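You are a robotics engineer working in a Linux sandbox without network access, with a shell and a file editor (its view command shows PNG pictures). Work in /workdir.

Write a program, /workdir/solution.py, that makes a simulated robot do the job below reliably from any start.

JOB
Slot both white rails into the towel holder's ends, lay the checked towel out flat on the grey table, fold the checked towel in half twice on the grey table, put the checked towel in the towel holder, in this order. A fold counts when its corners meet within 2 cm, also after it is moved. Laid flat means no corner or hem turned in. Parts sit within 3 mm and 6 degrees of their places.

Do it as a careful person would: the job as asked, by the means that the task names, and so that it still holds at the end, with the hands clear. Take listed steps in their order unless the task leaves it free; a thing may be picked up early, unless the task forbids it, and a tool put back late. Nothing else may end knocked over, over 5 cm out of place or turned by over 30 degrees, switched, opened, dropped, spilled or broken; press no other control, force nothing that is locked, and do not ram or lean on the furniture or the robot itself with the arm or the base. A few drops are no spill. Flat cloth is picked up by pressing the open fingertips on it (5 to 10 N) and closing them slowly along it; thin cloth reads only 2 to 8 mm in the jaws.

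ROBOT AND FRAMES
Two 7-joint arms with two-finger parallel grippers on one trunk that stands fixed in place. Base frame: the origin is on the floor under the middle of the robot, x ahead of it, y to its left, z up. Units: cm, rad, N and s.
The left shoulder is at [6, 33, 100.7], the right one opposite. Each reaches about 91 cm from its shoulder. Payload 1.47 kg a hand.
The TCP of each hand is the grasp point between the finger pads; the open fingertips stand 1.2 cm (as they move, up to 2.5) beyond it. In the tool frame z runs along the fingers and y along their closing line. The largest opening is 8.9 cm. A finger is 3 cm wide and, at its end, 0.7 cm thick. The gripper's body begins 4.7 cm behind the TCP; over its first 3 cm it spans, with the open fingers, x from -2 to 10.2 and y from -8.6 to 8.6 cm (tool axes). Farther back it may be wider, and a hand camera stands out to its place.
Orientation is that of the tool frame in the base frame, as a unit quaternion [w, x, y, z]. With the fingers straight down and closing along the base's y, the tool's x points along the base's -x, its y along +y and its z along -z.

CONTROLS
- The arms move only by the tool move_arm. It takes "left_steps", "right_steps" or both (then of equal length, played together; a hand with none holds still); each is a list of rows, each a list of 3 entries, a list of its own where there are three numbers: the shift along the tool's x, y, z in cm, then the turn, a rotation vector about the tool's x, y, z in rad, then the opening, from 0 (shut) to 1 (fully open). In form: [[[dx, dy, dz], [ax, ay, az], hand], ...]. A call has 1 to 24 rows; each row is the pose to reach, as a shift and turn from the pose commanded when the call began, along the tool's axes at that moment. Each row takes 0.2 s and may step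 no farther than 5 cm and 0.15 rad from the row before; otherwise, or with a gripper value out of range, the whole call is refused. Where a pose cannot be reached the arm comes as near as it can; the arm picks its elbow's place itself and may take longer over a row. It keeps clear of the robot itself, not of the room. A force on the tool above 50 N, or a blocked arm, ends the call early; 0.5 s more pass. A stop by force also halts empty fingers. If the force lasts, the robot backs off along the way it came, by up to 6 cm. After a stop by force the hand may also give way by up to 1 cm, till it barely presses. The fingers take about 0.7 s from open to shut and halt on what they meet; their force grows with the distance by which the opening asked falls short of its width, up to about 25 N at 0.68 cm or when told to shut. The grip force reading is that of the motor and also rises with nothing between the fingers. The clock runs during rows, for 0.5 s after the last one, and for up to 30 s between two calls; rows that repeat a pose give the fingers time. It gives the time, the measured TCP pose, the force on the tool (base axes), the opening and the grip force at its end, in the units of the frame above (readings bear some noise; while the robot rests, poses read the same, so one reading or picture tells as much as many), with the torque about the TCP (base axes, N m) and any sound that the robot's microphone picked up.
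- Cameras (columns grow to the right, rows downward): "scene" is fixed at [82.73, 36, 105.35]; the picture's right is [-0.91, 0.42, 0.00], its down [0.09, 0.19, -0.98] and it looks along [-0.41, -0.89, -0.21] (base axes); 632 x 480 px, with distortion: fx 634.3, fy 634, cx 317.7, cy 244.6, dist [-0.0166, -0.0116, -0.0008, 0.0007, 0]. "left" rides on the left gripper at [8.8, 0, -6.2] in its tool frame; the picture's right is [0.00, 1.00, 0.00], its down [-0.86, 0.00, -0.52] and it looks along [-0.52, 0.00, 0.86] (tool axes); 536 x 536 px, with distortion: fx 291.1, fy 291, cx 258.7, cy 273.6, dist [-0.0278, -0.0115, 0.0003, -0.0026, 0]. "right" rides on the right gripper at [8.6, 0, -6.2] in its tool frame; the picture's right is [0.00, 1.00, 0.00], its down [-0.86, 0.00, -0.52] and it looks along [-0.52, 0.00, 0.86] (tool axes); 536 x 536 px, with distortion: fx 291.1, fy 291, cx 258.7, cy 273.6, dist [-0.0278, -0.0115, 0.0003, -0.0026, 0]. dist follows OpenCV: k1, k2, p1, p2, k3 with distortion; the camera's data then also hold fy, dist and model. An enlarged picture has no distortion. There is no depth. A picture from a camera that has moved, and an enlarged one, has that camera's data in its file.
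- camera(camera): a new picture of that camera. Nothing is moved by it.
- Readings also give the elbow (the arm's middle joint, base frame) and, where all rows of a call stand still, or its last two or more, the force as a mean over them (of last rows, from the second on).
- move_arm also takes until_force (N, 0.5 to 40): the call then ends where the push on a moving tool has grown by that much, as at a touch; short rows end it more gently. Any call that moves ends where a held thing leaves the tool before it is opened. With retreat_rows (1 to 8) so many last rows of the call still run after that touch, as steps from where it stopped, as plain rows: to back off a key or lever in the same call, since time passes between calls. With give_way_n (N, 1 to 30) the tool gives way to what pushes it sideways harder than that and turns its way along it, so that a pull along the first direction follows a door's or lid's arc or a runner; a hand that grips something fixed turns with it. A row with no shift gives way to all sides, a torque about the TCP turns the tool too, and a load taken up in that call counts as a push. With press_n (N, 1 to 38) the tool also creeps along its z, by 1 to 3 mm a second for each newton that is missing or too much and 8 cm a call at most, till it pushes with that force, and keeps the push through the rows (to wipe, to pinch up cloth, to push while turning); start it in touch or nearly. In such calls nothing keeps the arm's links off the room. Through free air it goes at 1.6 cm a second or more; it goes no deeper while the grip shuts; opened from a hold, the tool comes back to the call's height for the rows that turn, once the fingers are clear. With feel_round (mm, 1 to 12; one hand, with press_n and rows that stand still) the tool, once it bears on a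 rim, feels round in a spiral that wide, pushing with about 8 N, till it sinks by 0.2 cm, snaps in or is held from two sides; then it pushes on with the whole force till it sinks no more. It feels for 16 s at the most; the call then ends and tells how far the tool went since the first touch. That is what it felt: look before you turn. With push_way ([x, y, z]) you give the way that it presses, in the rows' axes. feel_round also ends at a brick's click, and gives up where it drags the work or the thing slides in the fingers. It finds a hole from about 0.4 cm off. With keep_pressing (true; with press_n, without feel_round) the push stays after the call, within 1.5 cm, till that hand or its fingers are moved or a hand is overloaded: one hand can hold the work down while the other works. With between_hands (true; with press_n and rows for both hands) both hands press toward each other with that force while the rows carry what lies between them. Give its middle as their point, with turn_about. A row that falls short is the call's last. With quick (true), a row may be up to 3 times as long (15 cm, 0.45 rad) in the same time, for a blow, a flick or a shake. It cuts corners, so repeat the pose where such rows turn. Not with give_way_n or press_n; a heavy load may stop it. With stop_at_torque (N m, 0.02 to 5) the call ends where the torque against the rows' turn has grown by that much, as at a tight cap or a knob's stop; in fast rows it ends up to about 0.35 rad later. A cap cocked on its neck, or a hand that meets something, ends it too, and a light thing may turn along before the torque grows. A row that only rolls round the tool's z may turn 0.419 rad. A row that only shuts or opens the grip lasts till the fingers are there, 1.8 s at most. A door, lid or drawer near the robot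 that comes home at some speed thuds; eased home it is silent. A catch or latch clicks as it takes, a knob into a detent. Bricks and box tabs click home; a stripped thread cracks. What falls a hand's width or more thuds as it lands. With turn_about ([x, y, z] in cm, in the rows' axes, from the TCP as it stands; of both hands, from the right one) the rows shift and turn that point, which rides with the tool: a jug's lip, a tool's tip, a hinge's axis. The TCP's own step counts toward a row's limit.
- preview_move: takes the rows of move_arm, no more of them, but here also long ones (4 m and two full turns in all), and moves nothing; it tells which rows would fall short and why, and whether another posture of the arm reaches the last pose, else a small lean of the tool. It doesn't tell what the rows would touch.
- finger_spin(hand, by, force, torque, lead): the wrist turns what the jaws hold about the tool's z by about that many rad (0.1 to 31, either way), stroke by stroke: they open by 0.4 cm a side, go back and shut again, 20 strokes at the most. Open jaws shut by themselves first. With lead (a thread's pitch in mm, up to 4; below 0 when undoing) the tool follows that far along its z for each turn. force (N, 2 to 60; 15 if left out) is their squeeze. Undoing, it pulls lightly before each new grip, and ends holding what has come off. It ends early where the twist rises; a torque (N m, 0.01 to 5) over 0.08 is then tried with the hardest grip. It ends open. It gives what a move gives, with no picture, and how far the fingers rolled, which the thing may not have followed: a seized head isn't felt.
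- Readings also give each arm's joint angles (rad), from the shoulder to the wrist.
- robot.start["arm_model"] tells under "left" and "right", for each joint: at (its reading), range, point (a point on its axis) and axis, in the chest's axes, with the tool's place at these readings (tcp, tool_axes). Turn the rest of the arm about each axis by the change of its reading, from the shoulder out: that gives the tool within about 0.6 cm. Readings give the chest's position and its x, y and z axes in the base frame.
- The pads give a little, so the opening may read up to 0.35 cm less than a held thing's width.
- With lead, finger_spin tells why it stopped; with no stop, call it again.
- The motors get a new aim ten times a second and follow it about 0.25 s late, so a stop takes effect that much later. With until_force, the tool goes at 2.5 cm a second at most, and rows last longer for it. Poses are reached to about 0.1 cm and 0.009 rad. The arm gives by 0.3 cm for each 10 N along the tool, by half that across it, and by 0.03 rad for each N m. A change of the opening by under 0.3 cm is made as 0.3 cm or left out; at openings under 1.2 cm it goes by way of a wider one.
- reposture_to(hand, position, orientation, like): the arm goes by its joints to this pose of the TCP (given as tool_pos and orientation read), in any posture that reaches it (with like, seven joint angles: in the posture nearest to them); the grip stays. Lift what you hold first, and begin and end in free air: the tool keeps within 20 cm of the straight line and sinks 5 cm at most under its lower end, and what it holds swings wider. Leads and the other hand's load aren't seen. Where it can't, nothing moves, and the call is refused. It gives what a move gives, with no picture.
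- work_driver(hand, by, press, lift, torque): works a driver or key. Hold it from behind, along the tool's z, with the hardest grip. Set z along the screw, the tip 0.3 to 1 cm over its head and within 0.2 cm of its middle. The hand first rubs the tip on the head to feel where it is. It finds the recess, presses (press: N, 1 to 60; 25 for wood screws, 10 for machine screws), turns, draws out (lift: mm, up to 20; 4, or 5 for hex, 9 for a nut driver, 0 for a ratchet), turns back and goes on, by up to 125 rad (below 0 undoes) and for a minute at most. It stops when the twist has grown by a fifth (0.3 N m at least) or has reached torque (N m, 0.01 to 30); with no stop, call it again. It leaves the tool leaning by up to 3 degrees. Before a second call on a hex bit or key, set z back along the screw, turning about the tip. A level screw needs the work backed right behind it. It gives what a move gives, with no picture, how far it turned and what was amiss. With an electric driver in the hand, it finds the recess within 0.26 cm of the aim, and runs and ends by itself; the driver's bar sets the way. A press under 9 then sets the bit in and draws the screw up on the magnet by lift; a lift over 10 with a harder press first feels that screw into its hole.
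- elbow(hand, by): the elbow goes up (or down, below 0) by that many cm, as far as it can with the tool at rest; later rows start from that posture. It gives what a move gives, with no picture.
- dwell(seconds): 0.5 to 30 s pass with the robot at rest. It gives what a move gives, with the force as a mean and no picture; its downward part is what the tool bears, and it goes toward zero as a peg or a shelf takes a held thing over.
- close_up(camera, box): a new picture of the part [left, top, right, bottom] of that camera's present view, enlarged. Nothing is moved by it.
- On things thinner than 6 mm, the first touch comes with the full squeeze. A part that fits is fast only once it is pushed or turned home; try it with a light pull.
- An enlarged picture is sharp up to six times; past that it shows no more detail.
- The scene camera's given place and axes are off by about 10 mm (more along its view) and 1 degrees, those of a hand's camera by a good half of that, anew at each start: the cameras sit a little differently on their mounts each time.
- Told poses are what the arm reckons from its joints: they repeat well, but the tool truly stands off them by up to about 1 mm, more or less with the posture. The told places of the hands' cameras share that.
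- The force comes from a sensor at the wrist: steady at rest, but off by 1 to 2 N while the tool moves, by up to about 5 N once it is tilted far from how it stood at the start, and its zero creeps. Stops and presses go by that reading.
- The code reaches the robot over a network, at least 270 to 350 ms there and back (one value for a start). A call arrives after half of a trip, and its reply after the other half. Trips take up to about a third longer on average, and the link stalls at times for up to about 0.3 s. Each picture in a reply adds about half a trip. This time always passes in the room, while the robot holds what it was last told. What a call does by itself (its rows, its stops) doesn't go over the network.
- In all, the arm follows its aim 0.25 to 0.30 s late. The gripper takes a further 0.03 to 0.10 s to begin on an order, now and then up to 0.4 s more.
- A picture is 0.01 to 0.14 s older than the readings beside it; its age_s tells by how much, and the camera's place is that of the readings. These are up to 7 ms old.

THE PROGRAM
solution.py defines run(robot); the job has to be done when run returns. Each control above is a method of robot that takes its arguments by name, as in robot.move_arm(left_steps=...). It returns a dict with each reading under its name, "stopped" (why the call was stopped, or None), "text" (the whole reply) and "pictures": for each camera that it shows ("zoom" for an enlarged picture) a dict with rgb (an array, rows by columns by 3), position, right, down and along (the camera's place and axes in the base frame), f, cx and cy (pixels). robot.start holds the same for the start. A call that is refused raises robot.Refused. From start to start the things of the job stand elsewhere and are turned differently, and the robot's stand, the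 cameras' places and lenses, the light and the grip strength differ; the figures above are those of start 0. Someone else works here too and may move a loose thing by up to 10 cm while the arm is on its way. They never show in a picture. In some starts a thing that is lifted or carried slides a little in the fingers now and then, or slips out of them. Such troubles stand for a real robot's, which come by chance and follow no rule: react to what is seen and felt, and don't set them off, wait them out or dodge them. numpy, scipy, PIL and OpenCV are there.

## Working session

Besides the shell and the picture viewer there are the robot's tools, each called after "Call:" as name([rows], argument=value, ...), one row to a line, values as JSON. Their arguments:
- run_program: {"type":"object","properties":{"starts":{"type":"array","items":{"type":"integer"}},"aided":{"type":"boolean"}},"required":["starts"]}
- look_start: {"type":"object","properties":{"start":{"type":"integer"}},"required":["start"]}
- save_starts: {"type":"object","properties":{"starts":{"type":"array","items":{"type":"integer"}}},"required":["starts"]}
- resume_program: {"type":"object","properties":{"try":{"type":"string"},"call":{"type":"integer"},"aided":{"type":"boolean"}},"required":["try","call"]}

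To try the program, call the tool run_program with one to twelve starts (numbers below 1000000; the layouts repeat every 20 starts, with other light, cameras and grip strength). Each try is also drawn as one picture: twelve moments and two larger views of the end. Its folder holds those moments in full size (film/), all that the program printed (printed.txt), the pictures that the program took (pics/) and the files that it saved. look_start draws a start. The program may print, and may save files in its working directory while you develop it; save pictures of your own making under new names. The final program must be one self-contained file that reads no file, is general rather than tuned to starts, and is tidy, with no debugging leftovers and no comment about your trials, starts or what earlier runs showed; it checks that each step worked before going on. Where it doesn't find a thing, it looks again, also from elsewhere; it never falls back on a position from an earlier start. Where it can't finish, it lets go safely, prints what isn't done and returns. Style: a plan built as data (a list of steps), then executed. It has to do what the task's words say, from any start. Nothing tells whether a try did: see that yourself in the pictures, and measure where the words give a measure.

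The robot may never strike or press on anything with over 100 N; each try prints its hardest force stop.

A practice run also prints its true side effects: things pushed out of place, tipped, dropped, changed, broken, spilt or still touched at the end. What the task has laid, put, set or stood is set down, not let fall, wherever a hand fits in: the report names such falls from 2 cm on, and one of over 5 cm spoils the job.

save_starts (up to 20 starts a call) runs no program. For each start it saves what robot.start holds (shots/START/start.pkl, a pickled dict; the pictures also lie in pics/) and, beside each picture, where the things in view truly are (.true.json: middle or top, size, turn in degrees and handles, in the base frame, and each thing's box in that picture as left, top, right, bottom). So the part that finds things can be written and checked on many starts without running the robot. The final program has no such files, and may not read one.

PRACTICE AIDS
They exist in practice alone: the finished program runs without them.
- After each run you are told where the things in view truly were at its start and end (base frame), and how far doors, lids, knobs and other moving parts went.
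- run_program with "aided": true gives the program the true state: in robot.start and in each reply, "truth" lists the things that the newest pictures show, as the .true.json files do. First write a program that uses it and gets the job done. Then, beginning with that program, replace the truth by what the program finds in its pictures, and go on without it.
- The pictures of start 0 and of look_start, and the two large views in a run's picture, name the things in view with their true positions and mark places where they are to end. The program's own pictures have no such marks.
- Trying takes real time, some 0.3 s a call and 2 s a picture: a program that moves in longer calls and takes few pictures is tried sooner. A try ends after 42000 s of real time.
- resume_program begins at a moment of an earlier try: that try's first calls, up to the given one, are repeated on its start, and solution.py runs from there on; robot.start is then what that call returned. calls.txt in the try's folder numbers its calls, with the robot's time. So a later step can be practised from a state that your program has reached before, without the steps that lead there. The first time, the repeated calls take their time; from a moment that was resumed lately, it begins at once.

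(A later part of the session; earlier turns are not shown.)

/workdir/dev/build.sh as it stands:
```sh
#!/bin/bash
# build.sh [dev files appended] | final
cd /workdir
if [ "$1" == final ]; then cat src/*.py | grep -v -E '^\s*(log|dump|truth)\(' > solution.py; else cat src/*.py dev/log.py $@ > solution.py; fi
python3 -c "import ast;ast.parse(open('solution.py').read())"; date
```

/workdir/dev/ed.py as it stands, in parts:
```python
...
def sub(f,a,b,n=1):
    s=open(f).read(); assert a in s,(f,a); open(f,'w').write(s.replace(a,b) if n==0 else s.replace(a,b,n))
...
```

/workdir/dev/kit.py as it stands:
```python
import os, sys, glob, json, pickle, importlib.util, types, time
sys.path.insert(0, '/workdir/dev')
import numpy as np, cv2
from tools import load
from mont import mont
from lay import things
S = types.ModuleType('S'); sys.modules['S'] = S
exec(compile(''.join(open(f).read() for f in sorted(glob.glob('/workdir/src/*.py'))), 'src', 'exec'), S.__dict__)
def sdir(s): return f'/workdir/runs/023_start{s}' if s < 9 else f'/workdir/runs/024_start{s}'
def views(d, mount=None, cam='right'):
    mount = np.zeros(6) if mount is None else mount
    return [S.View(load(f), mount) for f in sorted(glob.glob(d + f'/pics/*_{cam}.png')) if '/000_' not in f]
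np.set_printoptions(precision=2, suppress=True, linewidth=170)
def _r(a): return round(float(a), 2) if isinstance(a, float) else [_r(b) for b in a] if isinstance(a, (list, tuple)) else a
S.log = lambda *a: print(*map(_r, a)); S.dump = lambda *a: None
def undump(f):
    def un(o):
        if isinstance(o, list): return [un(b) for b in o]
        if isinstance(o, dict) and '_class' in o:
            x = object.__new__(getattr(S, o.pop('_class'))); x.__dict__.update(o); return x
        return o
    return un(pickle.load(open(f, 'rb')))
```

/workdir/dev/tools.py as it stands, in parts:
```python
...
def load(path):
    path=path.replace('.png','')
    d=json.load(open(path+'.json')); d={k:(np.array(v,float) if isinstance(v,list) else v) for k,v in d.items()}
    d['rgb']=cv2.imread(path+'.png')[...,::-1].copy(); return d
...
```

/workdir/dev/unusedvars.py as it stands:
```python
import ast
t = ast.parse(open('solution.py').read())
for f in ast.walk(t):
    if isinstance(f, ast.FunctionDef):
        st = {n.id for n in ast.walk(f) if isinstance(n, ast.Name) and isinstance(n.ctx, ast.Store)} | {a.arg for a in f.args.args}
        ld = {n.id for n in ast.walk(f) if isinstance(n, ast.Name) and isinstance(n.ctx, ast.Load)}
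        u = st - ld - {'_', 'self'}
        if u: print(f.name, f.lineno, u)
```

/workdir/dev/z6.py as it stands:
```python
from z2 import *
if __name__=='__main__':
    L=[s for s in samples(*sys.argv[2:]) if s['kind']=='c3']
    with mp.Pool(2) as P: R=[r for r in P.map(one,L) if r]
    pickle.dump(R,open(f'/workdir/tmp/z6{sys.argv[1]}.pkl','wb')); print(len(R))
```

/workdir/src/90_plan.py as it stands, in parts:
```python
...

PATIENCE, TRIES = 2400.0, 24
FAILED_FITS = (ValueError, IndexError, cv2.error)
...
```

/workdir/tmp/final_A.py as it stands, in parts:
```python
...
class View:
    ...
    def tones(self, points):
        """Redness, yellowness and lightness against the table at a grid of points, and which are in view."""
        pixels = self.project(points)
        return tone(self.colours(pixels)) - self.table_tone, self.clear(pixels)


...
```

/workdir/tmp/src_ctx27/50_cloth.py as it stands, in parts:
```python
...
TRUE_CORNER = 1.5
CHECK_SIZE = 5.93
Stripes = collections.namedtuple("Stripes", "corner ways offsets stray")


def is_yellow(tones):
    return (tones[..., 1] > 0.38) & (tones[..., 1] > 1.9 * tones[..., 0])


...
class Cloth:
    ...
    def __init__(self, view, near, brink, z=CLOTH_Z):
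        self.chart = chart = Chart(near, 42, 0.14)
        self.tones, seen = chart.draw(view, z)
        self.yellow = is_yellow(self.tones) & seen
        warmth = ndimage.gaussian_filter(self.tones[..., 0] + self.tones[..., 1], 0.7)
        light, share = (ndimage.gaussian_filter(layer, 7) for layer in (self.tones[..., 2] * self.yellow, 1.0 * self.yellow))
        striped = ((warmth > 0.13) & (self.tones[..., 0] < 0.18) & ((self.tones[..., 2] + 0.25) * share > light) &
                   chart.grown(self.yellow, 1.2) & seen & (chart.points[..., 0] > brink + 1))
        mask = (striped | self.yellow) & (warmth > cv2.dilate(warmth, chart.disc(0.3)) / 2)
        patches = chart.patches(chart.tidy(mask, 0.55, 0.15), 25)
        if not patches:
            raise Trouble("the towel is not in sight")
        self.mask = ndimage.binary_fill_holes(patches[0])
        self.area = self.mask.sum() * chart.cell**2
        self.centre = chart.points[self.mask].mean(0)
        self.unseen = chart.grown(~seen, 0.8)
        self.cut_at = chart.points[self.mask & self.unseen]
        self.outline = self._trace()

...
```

```bash
cd /workdir/dev; time python3 z6.py a 09 10 111 2>&1 | tail -3; cd ..; cat > /tmp/e2.py <<'EOF'
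from ed import *
sub('src/50_cloth.py','''        self.yellow = is_yellow(self.tones) & seen
''','''        self.yellow = is_yellow(self.tones) & seen
        self.yellow &= (self.tones[..., 2] > DEEP_SHADE) | (ndimage.gaussian_filter(1.0 * self.yellow, 2) > 0.45)
''')
sub('src/50_cloth.py','''CHECK_SIZE = 5.93
''','''CHECK_SIZE = 5.93
DEEP_SHADE = -0.8
''')
EOF
PYTHONPATH=dev python3 /tmp/e2.py; cd dev; python3 z6.py b 09 10 111 | tail -1; python3 - <<'EOF'
import pickle
A,B=[pickle.load(open(f'/workdir/tmp/z6{k}.pkl','rb')) for k in 'ab']
for a,b in sorted(zip(A,B),key=lambda p:p[0]['true']):
    print(a['run'],a['true'],a['ok'],b['ok'],'est %.2f %.2f stray %.1f %.1f dl %.1f %.1f dw %.1f %.1f'%(a['est'],b['est'],a['stray'],b['stray'],a['dl'],b['dl'],a['dw'],b['dw']))
EOF
```

```text
50
50
105_start344 1.1 True True est 1.42 1.42 stray 0.7 0.7 dl -0.7 -0.7 dw 0.9 0.9
111_start366 1.1 True True est 1.46 1.46 stray 0.7 0.7 dl -0.5 -0.5 dw 1.0 1.0
111_start366 1.1 True True est 1.46 1.45 stray 0.7 0.7 dl -0.6 -0.6 dw 1.0 1.0
105_start336 1.2 True True est 1.26 1.26 stray 1.1 1.1 dl -0.1 -0.1 dw 0.8 0.8
091_start303 1.4 True True est 1.70 1.70 stray 0.7 0.8 dl -0.8 -0.8 dw 1.0 1.0
091_start306 1.4 True True est 1.85 1.91 stray 0.7 0.6 dl 0.1 0.1 dw 1.0 1.0
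094_start312 1.4 True True est 1.97 1.81 stray 0.7 0.7 dl -0.2 -0.2 dw 0.9 0.4
094_start316 1.4 True True est 1.37 1.37 stray 0.4 0.5 dl 0.2 0.2 dw 0.8 0.8
094_start317 1.4 True False est 1.99 2.03 stray 0.8 0.8 dl 0.3 -0.1 dw 1.1 1.1
105_start345 1.4 True True est 1.35 1.35 stray 0.7 0.6 dl -0.6 -0.6 dw 1.1 1.1
111_start366 1.4 True True est 1.57 1.59 stray 0.9 0.9 dl -0.6 -0.6 dw 1.0 1.0
111_start367 1.4 True True est 1.73 1.82 stray 0.6 0.7 dl -0.2 -0.4 dw 1.1 1.1
111_start367 1.4 True True est 1.85 1.84 stray 0.6 0.7 dl -0.2 -0.3 dw 1.2 1.2
111_start367 1.4 True True est 1.89 1.88 stray 0.5 0.6 dl -0.1 -0.2 dw 1.2 1.2
094_start314 1.5 True True est 1.57 1.55 stray 0.5 0.5 dl -0.2 -0.2 dw 1.4 1.3
105_start343 1.5 True True est 1.87 1.87 stray 0.8 0.8 dl -0.2 -0.2 dw 1.1 1.1
105_start343 1.5 True True est 1.84 1.84 stray 0.7 0.7 dl 0.1 0.1 dw 1.1 1.1
091_start300 1.6 True True est 1.72 1.62 stray 0.9 0.9 dl -0.7 -0.8 dw 1.4 1.0
091_start311 1.7 True True est 1.68 1.69 stray 1.2 1.2 dl -0.2 -0.2 dw 1.2 1.2
105_start347 1.8 True True est 1.53 1.53 stray 0.7 0.7 dl -0.5 -0.5 dw 1.1 1.1
111_start370 1.9 False False est 2.56 2.44 stray 0.6 0.5 dl -0.3 -0.3 dw 1.0 1.0
111_start370 1.9 False False est 3.80 2.46 stray 2.0 0.5 dl -0.2 -0.2 dw 2.1 1.0
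111_start370 1.9 False False est 2.97 2.23 stray 1.0 0.5 dl -0.3 -0.3 dw 1.1 1.1
102_start327 2.0 False False est 2.07 2.06 stray 1.5 1.5 dl -0.1 -0.1 dw 0.4 0.4
102_start327 2.0 False False est 2.01 2.01 stray 1.4 1.4 dl -0.2 -0.2 dw 0.4 0.4
105_start339 2.0 False False est 2.20 2.13 stray 0.8 0.8 dl 0.4 0.4 dw 1.1 1.1
105_start339 2.0 False False est 2.52 2.51 stray 0.7 0.7 dl 0.1 0.1 dw 1.1 1.1
105_start342 2.0 False False est 2.14 2.13 stray 0.8 0.8 dl -0.7 -0.7 dw 1.0 1.0
105_start341 2.1 True True est 1.76 1.75 stray 0.8 0.8 dl -0.6 -0.6 dw 1.0 1.0
102_start334 2.2 False False est 2.61 2.55 stray 0.6 0.6 dl -0.3 -0.3 dw 1.6 1.6
102_start334 2.2 False False est 2.69 2.49 stray 0.6 0.6 dl -0.3 -0.3 dw 1.8 1.5
102_start332 2.5 False False est 2.09 2.10 stray 1.0 1.0 dl -0.4 -0.4 dw 0.9 0.9
102_start330 2.7 False False est 2.72 2.73 stray 0.7 0.7 dl -0.0 0.0 dw 1.6 1.6
102_start330 2.7 False False est 2.71 2.73 stray 0.6 0.7 dl 0.1 0.1 dw 1.6 1.6
094_start320 2.8 False False est 3.12 3.12 stray 0.8 0.9 dl 0.6 0.6 dw 2.6 2.6
094_start320 2.8 False False est 3.19 3.18 stray 0.9 0.9 dl 0.6 0.5 dw 2.5 2.4
094_start323 2.8 False False est 2.76 2.81 stray 1.7 1.7 dl 0.9 0.9 dw 1.0 1.0
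094_start313 3.1 False False est 2.71 2.68 stray 1.0 1.0 dl -0.3 -0.3 dw 2.2 2.2
094_start313 3.1 False False est 2.68 2.68 stray 1.0 1.0 dl -0.4 -0.4 dw 2.3 2.3
102_start324 3.3 False False est 3.08 3.06 stray 1.4 1.4 dl 0.8 0.8 dw 0.9 0.9
102_start324 3.3 False False est 3.06 3.06 stray 1.3 1.3 dl 0.7 0.7 dw 1.0 1.0
094_start315 3.7 False False est 3.02 3.05 stray 1.1 1.2 dl 2.0 2.2 dw 1.5 0.9
094_start315 3.7 False False est 3.05 3.06 stray 1.1 1.2 dl 2.0 2.1 dw 1.3 1.0
094_start319 4.4 False False est 3.47 3.51 stray 0.9 0.9 dl 0.8 0.8 dw 1.3 1.3
094_start318 5.3 False False est 2.13 2.15 stray 0.7 0.7 dl -0.8 -0.8 dw 1.4 1.4
094_start322 5.9 False False est 3.14 3.14 stray 1.3 1.3 dl -0.4 -0.4 dw 2.1 2.1
094_start322 5.9 False False est 3.15 3.15 stray 1.3 1.3 dl -0.4 -0.4 dw 2.1 2.1
094_start312 7.4 False False est 4.92 4.67 stray 5.6 5.7 dl 6.3 5.3 dw 2.6 2.3
094_start312 7.4 False False est 4.49 4.46 stray 5.7 5.8 dl 6.0 5.5 dw 2.7 2.3
094_start321 13.3 False False est 1.23 1.07 stray 0.3 0.3 dl -0.1 -0.2 dw 1.0 1.0
real	0m20.066s
user	0m35.656s
sys	0m2.553s
```

```bash
cd /workdir; bash dev/build.sh dev/h32.py; (cd dev; timeout 100 python3 mock.py $(cat all.txt | tr ' ' '\n' | head -1) 2>&1 | tail -5 | cut -c1-200); bash dev/build.sh final; python3 dev/undef.py; python3 dev/unusedvars.py; for d in runs/110_*; do echo $d $(tail -1 $d/calls.txt | cut -c1-30) $(stat -c %y $d/solution.py | cut -c12-19) $(stat -c %y $d/printed.txt | cut -c12-19); done; grep -n "self.touch_up\|def touch_up\|cramp" solution.py
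```

```text
                                                                                                         ~~^^^^^^^^^^^^^^^^^^^^^
  File "/workdir/dev/mock.py", line 60, in do
    t=rb.t; f()
            ~^^
TypeError: Spreader.touch_up() missing 1 required positional argument: 'otherwise'
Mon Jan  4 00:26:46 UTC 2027
undefined set()
unused set()
unknown attrs set()
runs/110_start348 229 648.9 s move_arm 20:43:14 21:16:26
runs/110_start349 650 1933.2 s move_arm 20:43:12 22:24:12
runs/110_start350 937 2548.9 s move_arm 20:43:13 22:36:59
runs/110_start351 791 2439.3 s move_arm 20:43:13 22:40:41
runs/110_start352 756 2404.4 s move_arm 20:43:13 22:38:29
runs/110_start353 886 2852.6 s move_arm 20:43:29 22:51:53
runs/110_start354 220 617.5 s move_arm 20:43:14 21:12:12
runs/110_start355 454 1389.8 s move_arm 20:43:27 21:47:51
runs/110_start356 359 1056.5 s move_arm 20:43:29 21:44:35
runs/110_start357 242 669.5 s move_arm 20:43:28 21:15:19
runs/110_start358 549 1645.4 s move_arm 20:43:30 22:09:30
runs/110_start359 924 2745.9 s move_arm 20:43:31 23:00:50
1763:        def cramp(hand, yaw):
1769:            return (10 * cramp(hand, yaw) + excess(math.dist(spot.centre, SHOULDER[hand][:2]), 30, UPRIGHT_REACH - 5) +
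1773:        if cramp(hand, yaw):
1799:    def touch_up(self, otherwise):
1814:        remedies = ([self.relay, *draws, *[partial(self.touch_up, draw) for draw in draws], self.turn_over] * 3)[:-1]
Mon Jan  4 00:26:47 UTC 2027
```

```bash
cd /workdir; grep -n "touch_up\|turn_out" dev/mock.py | cut -c1-250; sed -i 's/sp\.touch_up\b\([^(]\)/(lambda: sp.touch_up(sp.smooth))\1/; s/spreader\.touch_up\b\([^(]\)/(lambda: spreader.touch_up(spreader.smooth))\1/' dev/mock.py; bash dev/build.sh dev/h32.py; (cd dev; timeout 100 python3 mock.py $(cat all.txt | tr ' ' '\n' | head -2) 2>&1 | tail -25 | cut -c1-200)
```

```text
71:    sp.cloth=Fake(S.Spot(sp.where,lane.angle),46.5,33.2); arms.go(S.PARKED); sp.cloth.gap_to=lambda p:1; do('flick',sp.touch_up); arms.go(S.PARKED); print('  near corners',[round(min(math.dist(c,S.SHOULDER[h][:2]) for h in S.HANDS)) for c in sp.cl
059_start200 lane [ 58.   -10.17] 4 edge 29.0
   lies at [0. 0.]  near corners [78, 40, 30, 77]  L1 [ 51.   -13.17] 28  L2 [ 56.   -10.17] 0
   route -3 1.1 [ 77.77 -28.4 ] cost 3.8 room 4.242640687119285
059_start201 lane [ 49.   -16.36] 4 edge 19.0
   lies at [1. 0.]  near corners [73, 37, 22, 68]  L1 [ 49.   -16.36] 28  L2 [ 56.   -17.36] 0
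   route -12 0.8 [ 76.29 -41.66] cost 2.0 room 0.5
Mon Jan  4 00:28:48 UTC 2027
```

```bash
cd /workdir; sed -i 's/PATIENCE, TRIES = 2400.0, 24/PATIENCE, TRIES = 2550.0, 24/' src/90_plan.py; bash dev/build.sh final; python3 dev/undef.py; python3 dev/unusedvars.py; cp solution.py tmp/final_B.py; grep -n -E "log\(|dump\(|truth|open\(" solution.py; python3 -c "import solution; print(solution.PATIENCE)"
```

```text
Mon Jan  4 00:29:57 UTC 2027
undefined set()
unused set()
unknown attrs set()
332:    red, green, blue = np.moveaxis(np.log(colours + 4.0), -1, 0)
2550.0
```

Call:
run_program(starts=[372,373,374,375,376,377,378,379,380,381,382,383])

```text
start 372: the program ran to its end; ended at 643 s after 229 calls; force stops 0; side effects: none; picture: runs/112_start372/film.png
truly, at the start (base frame, cm): towel holder middle [48.4, -33.4, 76.5], turned 101.0 degrees; white rail middle [49.1, -36.9, 76.9], turned -169.0 degrees; white rail middle [47.8, -29.8, 76.9], turned -169.0 degrees; checked towel middle [56.0, -0.1, 76.3], its own corners [[46.2, -1.8, 74.1], [52.9, -9.6, 74.9], [69.2, 8.3, 74.1], [50.2, -3.6, 78.7]], 18% lying open; grey table top [68.5, -13.0, 74.0], turned 90.0 degrees; towel holder top [48.4, -33.4, 74.8], turned 101.0 degrees; teal t-shirt middle [70.6, -71.8, 77.6], its own corners (two of the hem, then the upper outer ends) [[72.0, -80.0, 74.6], [70.2, -73.1, 74.5], [81.0, -67.1, 74.5], [63.2, -77.4, 74.5]], the middle of its top edge [73.1, -64.0, 75.0], 19% lying open
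truly, at the end (base frame, cm): towel holder middle [48.6, -33.3, 76.5], turned 100.0 degrees; white rail middle [33.2, -36.1, 76.9], turned 100.0 degrees; white rail middle [63.8, -30.5, 76.9], turned 100.0 degrees; checked towel middle [48.6, -34.7, 75.2], its own corners [[60.9, -40.3, 76.3], [60.9, -40.5, 75.1], [60.8, -41.5, 75.1], [60.6, -41.4, 75.3]], 25% lying open; grey table top [68.5, -13.0, 74.0], turned 90.0 degrees; towel holder top [48.6, -33.3, 74.8], turned 100.0 degrees
The rails are slotted, and the folded towel is in the holder.

start 373: the program ran to its end; ended at 2922 s after 962 calls; force stops 0; side effects: none; picture: runs/112_start373/film.png
truly, at the start (base frame, cm): towel holder middle [47.0, -60.3, 76.5], turned 171.0 degrees; white rail middle [50.5, -60.9, 76.9], turned -99.0 degrees; white rail middle [43.4, -59.7, 76.9], turned -99.0 degrees; checked towel middle [46.0, -25.2, 76.3], its own corners [[36.2, -26.8, 74.1], [42.9, -34.6, 74.9], [59.2, -16.7, 74.1], [40.2, -28.6, 78.7]], 18% lying open; grey table top [58.5, -38.0, 74.0], turned 90.0 degrees; towel holder top [47.0, -60.3, 74.8], turned 171.0 degrees; laundry tub middle [54.3, 8.7, 78.2], turned -79.0 degrees
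truly, at the end (base frame, cm): towel holder middle [49.2, -61.6, 76.5], turned 164.0 degrees; white rail middle [53.3, -46.6, 76.9], turned -16.0 degrees; white rail middle [44.9, -76.5, 76.9], turned -16.0 degrees; checked towel middle [49.1, -62.3, 75.2], its own corners [[60.2, -54.5, 75.7], [59.8, -54.1, 75.8], [59.7, -53.2, 74.9], [59.1, -53.4, 75.9]], 26% lying open; grey table top [58.5, -38.0, 74.0], turned 90.0 degrees; towel holder top [49.2, -61.6, 74.8], turned 164.0 degrees
Could not slot the second rail: a rail is not seen in its slot.
Could not take it by a hem: no corner lies next to the held one.
Could not take it by a hem: no corner lies next to the held one.
Could not see that the second fold meets: the towel's corners do not meet.
Could not see that the second fold meets: the towel's corners do not meet.
Could not pinch its new middle: the jaws do not catch the lower layer.
Could not see that the second fold meets: the towel's corners do not meet.
Could not see that the second fold meets: the towel's corners do not meet.
Could not lay the towel flat: the towel's far hem does not lie open.
Could not lay the towel flat: the towel's far hem does not lie open.
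Could not take the opposite corner: the towel does not hang from a corner.
Could not take the opposite corner: the towel does not hang from a corner.
The rails are slotted, and the folded towel is in the holder.

start 374: the program ran to its end; ended at 2937 s after 943 calls; force stops 0; side effects: none; picture: runs/112_start374/film.png
truly, at the start (base frame, cm): towel holder middle [48.7, -38.6, 76.5], turned -19.0 degrees; white rail middle [45.3, -37.4, 76.9], turned 71.0 degrees; white rail middle [52.1, -39.8, 76.9], turned 71.0 degrees; checked towel middle [51.0, -5.1, 76.3], its own corners [[41.2, -6.8, 74.1], [47.9, -14.6, 74.9], [64.2, 3.3, 74.1], [45.2, -8.6, 78.7]], 18% lying open; grey table top [63.5, -18.0, 74.0], turned 90.0 degrees; towel holder top [48.7, -38.6, 74.8], turned -19.0 degrees
truly, at the end (base frame, cm): towel holder middle [48.7, -38.6, 76.5], turned -19.0 degrees; white rail middle [54.0, -23.9, 76.9], turned -19.0 degrees; white rail middle [43.6, -53.3, 76.9], turned -19.0 degrees; checked towel middle [48.7, -38.7, 75.3], its own corners [[59.7, -29.6, 74.9], [58.5, -32.9, 77.3], [60.2, -32.1, 75.1], [60.0, -30.3, 74.9]], 26% lying open; grey table top [63.5, -18.0, 74.0], turned 90.0 degrees; towel holder top [48.7, -38.6, 74.8], turned -19.0 degrees
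Could not see that the first fold meets: the towel's corners do not meet.
Could not see that the first fold meets: the towel's corners do not meet.
Could not take the opposite corner: the towel does not hang from a corner.
Could not take the opposite corner: the towel does not hang from a corner.
Could not take the opposite corner: the towel does not hang from a corner.
Could not lay the towel flat: the towel's far hem does not lie open.
Could not lay the towel flat: the towel's far hem does not lie open.
Could not pinch its new middle: the jaws do not catch the lower layer.
Could not pinch its new middle: the jaws do not catch the lower layer.
Could not see that it lies folded in the holder: the towel's corners do not meet.
Not done: see that it lies folded in the holder; take the hands clear.

start 375: the program ran to its end; ended at 813 s after 286 calls; force stops 0; side effects: none; picture: runs/112_start375/film.png
truly, at the start (base frame, cm): towel holder middle [56.2, -51.6, 76.5], turned -74.0 degrees; white rail middle [55.2, -48.2, 76.9], turned 16.0 degrees; white rail middle [57.2, -55.1, 76.9], turned 16.0 degrees; checked towel middle [51.0, -10.2, 76.3], its own corners [[41.2, -11.8, 74.1], [47.9, -19.6, 74.9], [64.2, -1.7, 74.1], [45.2, -13.6, 78.7]], 18% lying open; grey table top [63.5, -23.0, 74.0], turned 90.0 degrees; towel holder top [56.2, -51.6, 74.8], turned -74.0 degrees
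truly, at the end (base frame, cm): towel holder middle [56.3, -51.6, 76.5], turned -74.0 degrees; white rail middle [71.2, -47.2, 76.9], turned -74.0 degrees; white rail middle [41.3, -55.9, 76.9], turned -74.0 degrees; checked towel middle [55.7, -51.6, 75.1], its own corners [[68.8, -55.2, 75.3], [69.0, -55.2, 74.9], [69.3, -54.2, 75.0], [68.8, -54.7, 75.5]], 26% lying open; grey table top [63.5, -23.0, 74.0], turned 90.0 degrees; towel holder top [56.3, -51.6, 74.8], turned -74.0 degrees
Could not take it by a hem: no corner lies next to the held one.
The rails are slotted, and the folded towel is in the holder.

start 376: the program ran to its end; ended at 709 s after 251 calls; force stops 0; side effects: none; picture: runs/112_start376/film.png
truly, at the start (base frame, cm): towel holder middle [44.7, -53.3, 76.5], turned 93.0 degrees; white rail middle [44.9, -56.9, 76.9], turned -177.0 degrees; white rail middle [44.5, -49.7, 76.9], turned -177.0 degrees; checked towel middle [46.0, -15.1, 76.3], its own corners [[36.2, -16.8, 74.1], [42.9, -24.6, 74.9], [59.2, -6.7, 74.1], [40.2, -18.6, 78.7]], 18% lying open; grey table top [58.5, -28.0, 74.0], turned 90.0 degrees; towel holder top [44.7, -53.3, 74.8], turned 93.0 degrees
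truly, at the end (base frame, cm): towel holder middle [44.9, -53.3, 76.5], turned 93.0 degrees; white rail middle [29.3, -54.0, 76.9], turned 92.0 degrees; white rail middle [60.3, -52.5, 76.9], turned 93.0 degrees; checked towel middle [44.4, -53.4, 75.1], its own corners [[56.2, -60.6, 75.4], [56.1, -60.5, 75.1], [56.7, -59.8, 74.9], [56.1, -59.9, 75.7]], 26% lying open; grey table top [58.5, -28.0, 74.0], turned 90.0 degrees; towel holder top [44.9, -53.3, 74.8], turned 93.0 degrees
Could not take it by a hem: no corner lies next to the held one.
The rails are slotted, and the folded towel is in the holder.

start 377: the program ran to its end; ended at 2822 s after 868 calls; force stops 0; side effects: none; picture: runs/112_start377/film.png
truly, at the start (base frame, cm): towel holder middle [52.0, -41.1, 76.5], turned 90.0 degrees; white rail middle [52.0, -44.7, 76.9], turned -180.0 degrees; white rail middle [51.9, -37.5, 76.9], turned -180.0 degrees; checked towel middle [46.0, -5.1, 76.3], its own corners [[36.2, -6.8, 74.1], [42.9, -14.6, 74.9], [59.2, 3.3, 74.1], [40.2, -8.6, 78.7]], 18% lying open; grey table top [58.5, -18.0, 74.0], turned 90.0 degrees; towel holder top [52.0, -41.1, 74.8], turned 90.0 degrees; laundry tub middle [52.3, 28.8, 78.2], turned -66.0 degrees
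truly, at the end (base frame, cm): towel holder middle [52.1, -41.1, 76.5], turned 90.0 degrees; white rail middle [36.5, -41.2, 76.9], turned 91.0 degrees; white rail middle [67.6, -40.9, 76.9], turned 90.0 degrees; checked towel middle [54.7, -3.2, 74.2], its own corners [[58.0, 16.8, 75.0], [71.6, -13.5, 74.3], [71.6, -13.6, 74.1], [58.1, 16.7, 74.1]], 51% lying open; grey table top [58.5, -18.0, 74.0], turned 90.0 degrees; towel holder top [52.1, -41.1, 74.8], turned 90.0 degrees; laundry tub middle [52.3, 28.8, 78.2], turned -66.0 degrees
Could not lay the towel flat: stopped in row 4 (left hand): the held thing left the tool; the commanded pose is now the measured one.
Could not lay the towel flat: the towel's far hem does not lie open.
Could not lay the towel flat: stopped in row 3 (left hand): the held thing left the tool; the commanded pose is now the measured one.
Could not take it by a hem: no corner lies next to the held one.
Could not lay the towel flat: the towel does not come to lie flat.
Could not see that the first fold meets: the towel's corners do not meet.
Not done: see that the first fold meets; pinch its new middle; fold it in half again; look at the holder again; see that the second fold meets; slide the folded towel up to the holder; gather its closed edge; draw it into the holder; see that it lies folded in the holder; take the hands clear.

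start 378: the program ran to its end; ended at 590 s after 212 calls; force stops 0; side effects: none; picture: runs/112_start378/film.png
truly, at the start (base frame, cm): towel holder middle [50.9, -49.9, 76.5], turned 121.0 degrees; white rail middle [52.7, -53.0, 76.9], turned -149.0 degrees; white rail middle [49.0, -46.8, 76.9], turned -149.0 degrees; checked towel middle [51.0, -10.1, 76.3], its own corners [[41.2, -11.8, 74.1], [47.9, -19.6, 74.9], [64.2, -1.7, 74.1], [45.2, -13.6, 78.7]], 18% lying open; grey table top [63.5, -23.0, 74.0], turned 90.0 degrees; towel holder top [50.9, -49.9, 74.8], turned 121.0 degrees
truly, at the end (base frame, cm): towel holder middle [51.0, -49.9, 76.5], turned 121.0 degrees; white rail middle [37.6, -57.9, 76.9], turned 121.0 degrees; white rail middle [64.3, -42.0, 76.9], turned 121.0 degrees; checked towel middle [50.6, -50.9, 75.2], its own corners [[64.1, -52.2, 76.0], [64.4, -51.0, 74.9], [64.4, -53.0, 74.9], [64.2, -53.2, 75.1]], 27% lying open; grey table top [63.5, -23.0, 74.0], turned 90.0 degrees; towel holder top [51.0, -49.9, 74.8], turned 121.0 degrees
The rails are slotted, and the folded towel is in the holder.

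start 379: the program ran to its end; ended at 2840 s after 897 calls; force stops 0; side effects: none; picture: runs/112_start379/film.png
truly, at the start (base frame, cm): towel holder middle [47.1, -39.7, 76.5], turned -130.0 degrees; white rail middle [49.5, -36.9, 76.9], turned -40.0 degrees; white rail middle [44.8, -42.4, 76.9], turned -40.0 degrees; checked towel middle [51.0, -5.1, 76.3], its own corners [[41.2, -6.8, 74.1], [47.9, -14.6, 74.9], [64.2, 3.3, 74.1], [45.2, -8.6, 78.7]], 18% lying open; grey table top [63.5, -18.0, 74.0], turned 90.0 degrees; towel holder top [47.1, -39.7, 74.8], turned -130.0 degrees
truly, at the end (base frame, cm): towel holder middle [47.2, -39.6, 76.5], turned -130.0 degrees; white rail middle [35.3, -29.6, 76.9], turned 50.0 degrees; white rail middle [59.1, -49.5, 76.9], turned 50.0 degrees; checked towel middle [47.9, -39.4, 75.3], its own corners [[44.8, -26.3, 76.5], [43.6, -26.3, 75.3], [45.0, -25.8, 75.1], [46.2, -27.5, 75.1]], 26% lying open; grey table top [63.5, -18.0, 74.0], turned 90.0 degrees; laundry tub middle [58.5, 35.0, 78.2], turned -79.0 degrees
Could not lay the towel flat: the towel's far hem does not lie open.
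Could not lay the towel flat: stopped in row 3 (right hand): the held thing left the tool; the commanded pose is now the measured one.
Could not take it by a hem: no corner lies next to the held one.
Could not take it by a hem: no corner lies next to the held one.
Could not lay the towel flat: the towel's far hem does not lie open.
Could not lay the towel flat: the towel's far hem does not lie open.
Could not lay the towel flat: the towel's far hem does not lie open.
Could not see that it lies folded in the holder: the towel's corners do not meet.
Could not see that it lies folded in the holder: the towel's corners do not meet.
Could not see that it lies folded in the holder: the towel's corners do not meet.
Not done: see that it lies folded in the holder; take the hands clear.

start 380: the program ran to its end; ended at 2557 s after 827 calls; force stops 0; side effects: none; picture: runs/112_start380/film.png
truly, at the start (base frame, cm): towel holder middle [51.0, -52.3, 76.5], turned -93.0 degrees; white rail middle [51.2, -48.7, 76.9], turned -3.0 degrees; white rail middle [50.8, -55.9, 76.9], turned -3.0 degrees; checked towel middle [56.0, -15.2, 76.3], its own corners [[46.2, -16.8, 74.1], [52.9, -24.6, 74.9], [69.2, -6.7, 74.1], [50.2, -18.6, 78.7]], 18% lying open; grey table top [68.5, -28.0, 74.0], turned 90.0 degrees; towel holder top [51.0, -52.3, 74.8], turned -93.0 degrees; laundry tub middle [60.1, 22.3, 78.2], turned -87.0 degrees
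truly, at the end (base frame, cm): towel holder middle [51.1, -52.3, 76.5], turned -93.0 degrees; white rail middle [66.7, -53.2, 76.9], turned -93.0 degrees; white rail middle [35.6, -51.4, 76.9], turned -93.0 degrees; checked towel middle [71.3, -8.1, 75.9], its own corners [[82.6, -11.8, 77.1], [62.2, -7.6, 74.1], [64.1, -8.4, 74.1], [73.0, -15.6, 76.9]], 18% lying open; grey table top [68.5, -28.0, 74.0], turned 90.0 degrees; towel holder top [51.1, -52.3, 74.8], turned -93.0 degrees
Could not see that it lies folded in the holder: the towel's corners do not meet.
Could not see that it lies folded in the holder: the towel's corners do not meet.
Could not see that the second fold meets: the towel's corners do not meet.
Could not see that the second fold meets: the towel's corners do not meet.
Could not take the opposite corner: the towel does not hang from a corner.
Could not take it by a hem: no corner lies next to the held one.
Could not take it by a hem: no corner lies next to the held one.
Could not see that the first fold meets: the towel's corners do not meet.
Could not see that the first fold meets: the towel's corners do not meet.
Could not take the opposite corner: the towel does not hang from a corner.
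Could not take the opposite corner: the towel does not hang from a corner.
Not done: take the towel by a corner; take the opposite corner; take it by a hem; lay it down by that hem; lay the towel flat; pinch its middle; fold it in half; see that the first fold meets; pinch its new middle; fold it in half again; look at the holder again; see that the second fold meets; slide the folded towel up to the holder; gather its closed edge; draw it into the holder; see that it lies folded in the holder; take the hands clear.

start 381: the program ran to its end; ended at 624 s after 220 calls; force stops 0; side effects: none; picture: runs/112_start381/film.png
truly, at the start (base frame, cm): towel holder middle [42.1, -55.4, 76.5], turned 78.0 degrees; white rail middle [41.3, -58.9, 76.9], turned 168.0 degrees; white rail middle [42.8, -51.9, 76.9], turned 168.0 degrees; checked towel middle [46.0, -20.2, 76.3], its own corners [[36.2, -21.8, 74.1], [42.9, -29.6, 74.9], [59.2, -11.7, 74.1], [40.2, -23.6, 78.7]], 18% lying open; grey table top [58.5, -33.0, 74.0], turned 90.0 degrees; towel holder top [42.1, -55.4, 74.8], turned 78.0 degrees; laundry tub middle [48.2, 17.4, 78.2], turned -79.0 degrees
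truly, at the end (base frame, cm): towel holder middle [42.2, -55.4, 76.5], turned 78.0 degrees; white rail middle [27.0, -52.3, 76.9], turned 78.0 degrees; white rail middle [57.4, -58.6, 76.9], turned 78.0 degrees; checked towel middle [43.3, -55.8, 75.2], its own corners [[53.4, -65.1, 75.7], [53.2, -65.0, 74.9], [52.7, -65.5, 74.9], [52.8, -65.9, 75.4]], 26% lying open; grey table top [58.5, -33.0, 74.0], turned 90.0 degrees; towel holder top [42.2, -55.4, 74.8], turned 78.0 degrees; laundry tub middle [48.2, 17.4, 78.2], turned -79.0 degrees
The rails are slotted, and the folded towel is in the holder.

start 382: the program ran to its end; ended at 619 s after 224 calls; force stops 0; side effects: none; picture: runs/112_start382/film.png
truly, at the start (base frame, cm): towel holder middle [44.3, -49.7, 76.5], turned 161.0 degrees; white rail middle [47.8, -50.9, 76.9], turned -109.0 degrees; white rail middle [40.9, -48.6, 76.9], turned -109.0 degrees; checked towel middle [51.0, -15.2, 76.3], its own corners [[41.2, -16.8, 74.1], [47.9, -24.6, 74.9], [64.2, -6.7, 74.1], [45.2, -18.6, 78.7]], 18% lying open; grey table top [63.5, -28.0, 74.0], turned 90.0 degrees; towel holder top [44.3, -49.7, 74.8], turned 161.0 degrees; laundry tub middle [73.4, 18.6, 78.2], turned -100.0 degrees
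truly, at the end (base frame, cm): towel holder middle [44.4, -49.7, 76.5], turned 161.0 degrees; white rail middle [49.4, -35.0, 76.9], turned -19.0 degrees; white rail middle [39.4, -64.4, 76.9], turned -19.0 degrees; checked towel middle [44.9, -50.6, 75.3], its own corners [[56.1, -43.7, 76.0], [56.0, -42.0, 74.9], [56.8, -43.6, 75.0], [56.6, -43.8, 76.0]], 26% lying open; grey table top [63.5, -28.0, 74.0], turned 90.0 degrees; towel holder top [44.4, -49.7, 74.8], turned 161.0 degrees
Could not slot the second rail: stopped in row 6 (right hand): the held thing left the tool; the commanded pose is now the measured one.
The rails are slotted, and the folded towel is in the holder.

start 383: the program ran to its end; ended at 712 s after 261 calls; force stops 0; side effects: none; picture: runs/112_start383/film.png
truly, at the start (base frame, cm): towel holder middle [49.5, -47.7, 76.5], turned 12.0 degrees; white rail middle [45.9, -48.4, 76.9], turned 102.0 degrees; white rail middle [53.0, -46.9, 76.9], turned 102.0 degrees; checked towel middle [46.0, -10.2, 76.3], its own corners [[36.2, -11.8, 74.1], [42.9, -19.6, 74.9], [59.2, -1.7, 74.1], [40.2, -13.6, 78.7]], 18% lying open; grey table top [58.5, -23.0, 74.0], turned 90.0 degrees; towel holder top [49.5, -47.7, 74.8], turned 12.0 degrees; laundry tub middle [49.3, 24.9, 78.2], turned -104.0 degrees
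truly, at the end (base frame, cm): towel holder middle [49.5, -47.6, 76.5], turned 12.0 degrees; white rail middle [52.8, -62.8, 76.9], turned -168.0 degrees; white rail middle [46.3, -32.4, 76.9], turned -168.0 degrees; checked towel middle [50.5, -48.2, 75.2], its own corners [[56.8, -36.3, 75.4], [57.0, -36.1, 75.0], [56.1, -35.3, 74.9], [56.2, -35.8, 75.5]], 26% lying open; grey table top [58.5, -23.0, 74.0], turned 90.0 degrees; towel holder top [49.5, -47.6, 74.8], turned 12.0 degrees; laundry tub middle [49.7, 25.4, 78.2], turned -106.0 degrees
Could not take it by a hem: no corner lies next to the held one.
The rails are slotted, and the folded towel is in the holder.
```

```bash
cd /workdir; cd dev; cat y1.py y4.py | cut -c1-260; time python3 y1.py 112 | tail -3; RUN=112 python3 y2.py
```

```text
from kit import *
import multiprocessing as mp, math
S.log=lambda *a:None
def times(d): return {int(l.split()[0]):float(l.split()[1]) for l in open(d+'/calls.txt') if l[0].isdigit()}
def one(a):
    d,f,t=a; p=load(f); v=S.View(p,np.zeros(6))
    u=np.array([258,200.]); from tools import plane
    near=plane(p,u,74)[0][:2]
    try: c=S.Cloth(v,near,15)
    except S.Trouble: return dict(d=d,f=f,t=t,h=p['position'][2]-74,area=0)
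    q,stray=c.quadrangle()
    return dict(d=d,f=f,t=t,h=p['position'][2]-74,area=c.area,centre=c.centre,q=q,stray=stray,cut=len(c.cut_at))
if __name__=='__main__':
    L=[]
    for d in sorted(glob.glob(f'/workdir/runs/{sys.argv[1]}_start*')):
        T=times(d)
        for f in sorted(glob.glob(d+'/pics/*_right.png')):
            n=int(os.path.basename(f)[:3])
            if n: L.append((d,f,T.get(n-1,T.get(n,0))))
    with mp.Pool(2) as P: R=P.map(one,L)
    pickle.dump(R,open(f'/workdir/tmp/y{sys.argv[1]}.pkl','wb'))
    for d in sorted({r['d'] for r in R}):
        print(d[-3:],' '.join(f"{os.path.basename(r['f'])[:3]}@{r['t']:.0f}:{r['area']:.0f}" for r in R if r['d']==d and r['t']>110 and r['area'] and not r['cut']))
from y2 import *
import multiprocessing as mp, math
S.truth=lambda *a:None
SEQ='''348:186,208,239,246,257,272 349:178,202,234,241,259,263 349:373,395,427,434,451,455 349:626,648,678,685,697,713 350:540,561,609,614 350:734,754,804,809 350:934,954,985,992,1006
351:781,802,834,841,857 352:174,196,229,239,252,267,271 353:577,598,645,649 353:875,895,924,932,942,956 354:182,203,235,243,258,262 355:437,457,489,497,511 356:336,356,387,396,410 357:208,230,262,270,286
358:217,238,272,280,295,299 358:537,557,588,595,610 359:263,283,315,323,338,343 359:577,597,687,692 359:927,947,994'''.split()
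M=pickle.load(open('/workdir/tmp/mount110.pkl','rb')); R=table()
HOLD={348:(55.4,-29.6),349:(41.6,-49),350:(56.8,-55.6),351:(55.1,-57.5),352:(48.5,-33.4),353:(47,-60.3),354:(48.8,-38.6),355:(56.1,-51.7),356:(44.8,-53.3),357:(52,-41.2),358:(50.9,-50),359:(46.7,-39.8)}
def stages(seq):
    s,ns=seq.split(':'); s=int(s); rs=[[r for r in R if r['s']==s and r['n']==int(n)][0] for n in ns.split(',')]
    cloth=lambda r,z:S.Cloth(S.View(load(r['f']),M[s]),r['centre'],15,z)
    flat=cloth(rs[0],74.2); q=flat.quadrangle()[0]
    sp=types.SimpleNamespace(table=types.SimpleNamespace(room=lambda *a:np.ones(1)))
    fo=object.__new__(S.Folder); fo.spreader=sp; fo.margins=flat.stripes(S.nearest_turn(S.angle_of(q[1]-q[0]),0)).offsets; fo.flat=flat
    for k,r in enumerate(rs[1:]):
        inside=math.dist(r['centre'],HOLD[s])<8
        outline=S.HALF if k==0 else S.STOWED if inside else S.QUARTER
        fo.packet=S.Spot(r['centre'],[.8,1.5][k] if k<2 or (not inside and math.dist(r['centre'],fo.packet.centre)<1 and k==2) and (k:=1) else fo.packet.angle if inside else S.angle_of(r['centre']-HOLD[s]))
        def obs(dist,z): sp.cloth=cloth(r,z); return sp.cloth
        sp.observe=obs
        yield s,r,outline,fo
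def one(seq):
    L=[]
    for s,r,outline,fo in stages(seq):
        out=[]; S.log=lambda *a:out.append(a)
        try: fo.check(outline); ok='ok '
        except S.Trouble: ok='BAD'
        g={a[0]:a[1:] for a in out}; f=g['folded']; c=fo.spreader.cloth
        if outline is S.HALF:
            q,st=fo.flat.quadrangle(); L.append(f"{s} flat {S.side_lengths(q).round(1)} stray {st:.2f} gaps {np.round([fo.flat.gap_to(x) for x in q],2)} margins {fo.margins}")
        L.append(f"   {r['n']:4d} {'HQS'[[S.HALF,S.QUARTER,S.STOWED].index(outline)]} {ok} spread {g['spread'][0]:.1f} white {g['spread'][2]:.1f} stray {f[1]:.1f} dl {f[2][0]-outline.length:.1f} dw {f[2][1]-outline.width:.1f} ends {f[0][1]-f[0][3]:.1f} gaps {n
    return '\n'.join(L)
if __name__=='__main__':
    with mp.Pool(2) as P: print('\n'.join(P.map(one,SEQ)))
381 075@182:287 080@202:290 139@398:1020 161@465:1539 171@491:1570 195@560:797
382 096@239:280 101@250:286 160@450:1005 180@497:1494 189@532:1545 212@588:783
383 079@189:279 084@206:286 135@349:524 198@547:1122 219@597:1524 229@620:1554 251@684:782
372 149@315:1076 160@349:1002 181@414:1459 192@445:1556 214@501:795 247@580:414 256@600:413 271@637:436
373 171@327:381 226@476:620 278@621:814 296@687:1249 304@716:1177 314@747:1560 336@800:802 367@876:422 371@887:420 376@899:416 426@1058:688 443@1125:1311 452@1155:1575 477@1222:800 517@1326:764 568@1502:900 585@1569:1274 593@1598:1545 603@1628:1558 626@1690:1577 652@1751:799 682@1826:415 686@1832:427 691@1844:419 695@1854:411 706@1891:410 762@2068:697 768@2081:691 797@2174:487 802@2184:484 856@2363:366 866@2398:353 914@2556:893 934@2620:1320 943@2650:1316 952@2683:1542 964@2724:1569 984@2790:796 1013@2864:421 1021@2881:421
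374 157@327:1235 178@391:1589 188@419:1617 198@448:1615 201@450:1616 203@452:1618 213@480:1443 233@540:1226 253@602:1579 263@630:1617 273@659:1616 285@691:1622 307@750:817 313@764:816 318@774:811 398@1034:359 446@1186:876 452@1204:881 508@1377:961 514@1390:963 564@1548:1227 582@1613:1566 592@1642:1606 601@1672:1602 613@1708:1606 634@1764:823 673@1876:787 723@2048:1220 742@2112:1585 751@2141:1616 760@2170:1614 772@2203:1624 793@2272:829 833@2387:788 881@2545:746 901@2612:1467 909@2638:1422 918@2668:1583 940@2742:1610 961@2796:824 990@2870:430 997@2889:431 1014@2929:445
375 144@279:508 217@487:1038 238@552:1467 248@581:1387 258@612:1527 280@669:761 312@751:394 319@770:392 334@808:414
376 131@259:592 186@411:1094 207@480:1502 217@509:1571 240@569:794 272@646:417 280@668:418 295@704:442
377 142@286:1262 153@321:1237 164@356:1225 186@421:479 238@574:704 244@587:711 255@618:702 306@770:1174 325@838:1578 335@868:1599 344@898:1598 354@928:1598 364@956:1600 373@986:1342 392@1046:1194 411@1113:1512 421@1142:1611 430@1170:1614 440@1198:1613 449@1226:1610 459@1256:1245 478@1316:1108 497@1380:391 543@1524:449 593@1684:1071 614@1747:1511 622@1777:1579 632@1807:1578 644@1842:1578 656@1878:1590 665@1907:1348 683@1969:1175 694@2019:1134 712@2083:1424 721@2110:1356 731@2142:1500 740@2169:1362 749@2200:1503 759@2230:1256 777@2290:1088 787@2325:1041 806@2396:1466 814@2425:1517 822@2453:1526 824@2455:1527 826@2457:1527 832@2471:1531 881@2627:1204 899@2689:1549 908@2717:1449 917@2747:1616 938@2813:828
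378 141@294:1114 163@359:1467 173@390:1546 194@438:783 229@526:413 236@546:410 254@584:437
379 158@334:852 165@353:860 218@504:1111 237@577:1526 246@606:1554 255@634:1558 257@636:1558 259@638:1558 268@669:1318 286@731:1113 308@800:534 353@938:405 396@1063:408 445@1219:609 463@1284:871 471@1311:879 482@1344:1008 486@1348:1009 490@1352:1009 495@1364:1009 544@1522:464 550@1540:472 598@1690:962 604@1708:975 653@1865:1167 671@1930:1543 679@1958:1564 700@2016:797 738@2118:425 745@2139:421 759@2180:437 764@2191:436 768@2200:422 787@2262:496 835@2418:1170 844@2448:1160 863@2520:1534 872@2549:1572 881@2577:1572 896@2625:1583 915@2685:797 946@2771:424 953@2792:419 967@2832:438
380 140@292:1011 162@356:1439 172@387:1515 196@444:761 229@523:388 236@545:389 252@582:404 256@592:404 260@601:400 280@662:455 331@825:1007 350@886:1418 360@916:1510 369@945:1512 372@947:1513 374@949:1514 383@979:1176 402@1036:1027 413@1069:969 433@1138:1364 442@1169:1490 452@1198:1494 464@1236:1503 484@1288:748 520@1378:381 525@1391:379 529@1401:389 608@1653:391 649@1777:604 698@1926:981 718@1995:1318 727@2024:1321 736@2056:1459 738@2058:1459 740@2060:1460 749@2089:1291 769@2154:957 789@2221:1476 798@2251:1511 807@2281:1514 817@2316:1519 838@2370:754 844@2382:754 848@2393:757
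381 139@287:1020 161@361:1539 171@391:1570 195@455:797 228@540:421 236@560:417 246@582:413 262@618:445
382 160@321:1005 180@389:1494 189@419:1545 212@477:783 245@560:406 252@577:406 267@614:421
383 135@256:524 198@424:1122 219@489:1524 229@520:1554 251@571:782 283@650:406 291@669:404 306@707:431
real	0m46.376s
user	1m23.695s
sys	0m5.166s
```

```bash
cd /workdir/dev; RUN=112 python3 y2.py 34 8 250 377:142,153,164,186,306,325,335,344,354,364,373,392,411,421,430,440,449,459,478,497,593,614,622,632,644,656,665,683,694,712,721,731,740,749,759,777,787,806,814,822,832,881,899,908,917,938
```

```text
(no output)
```

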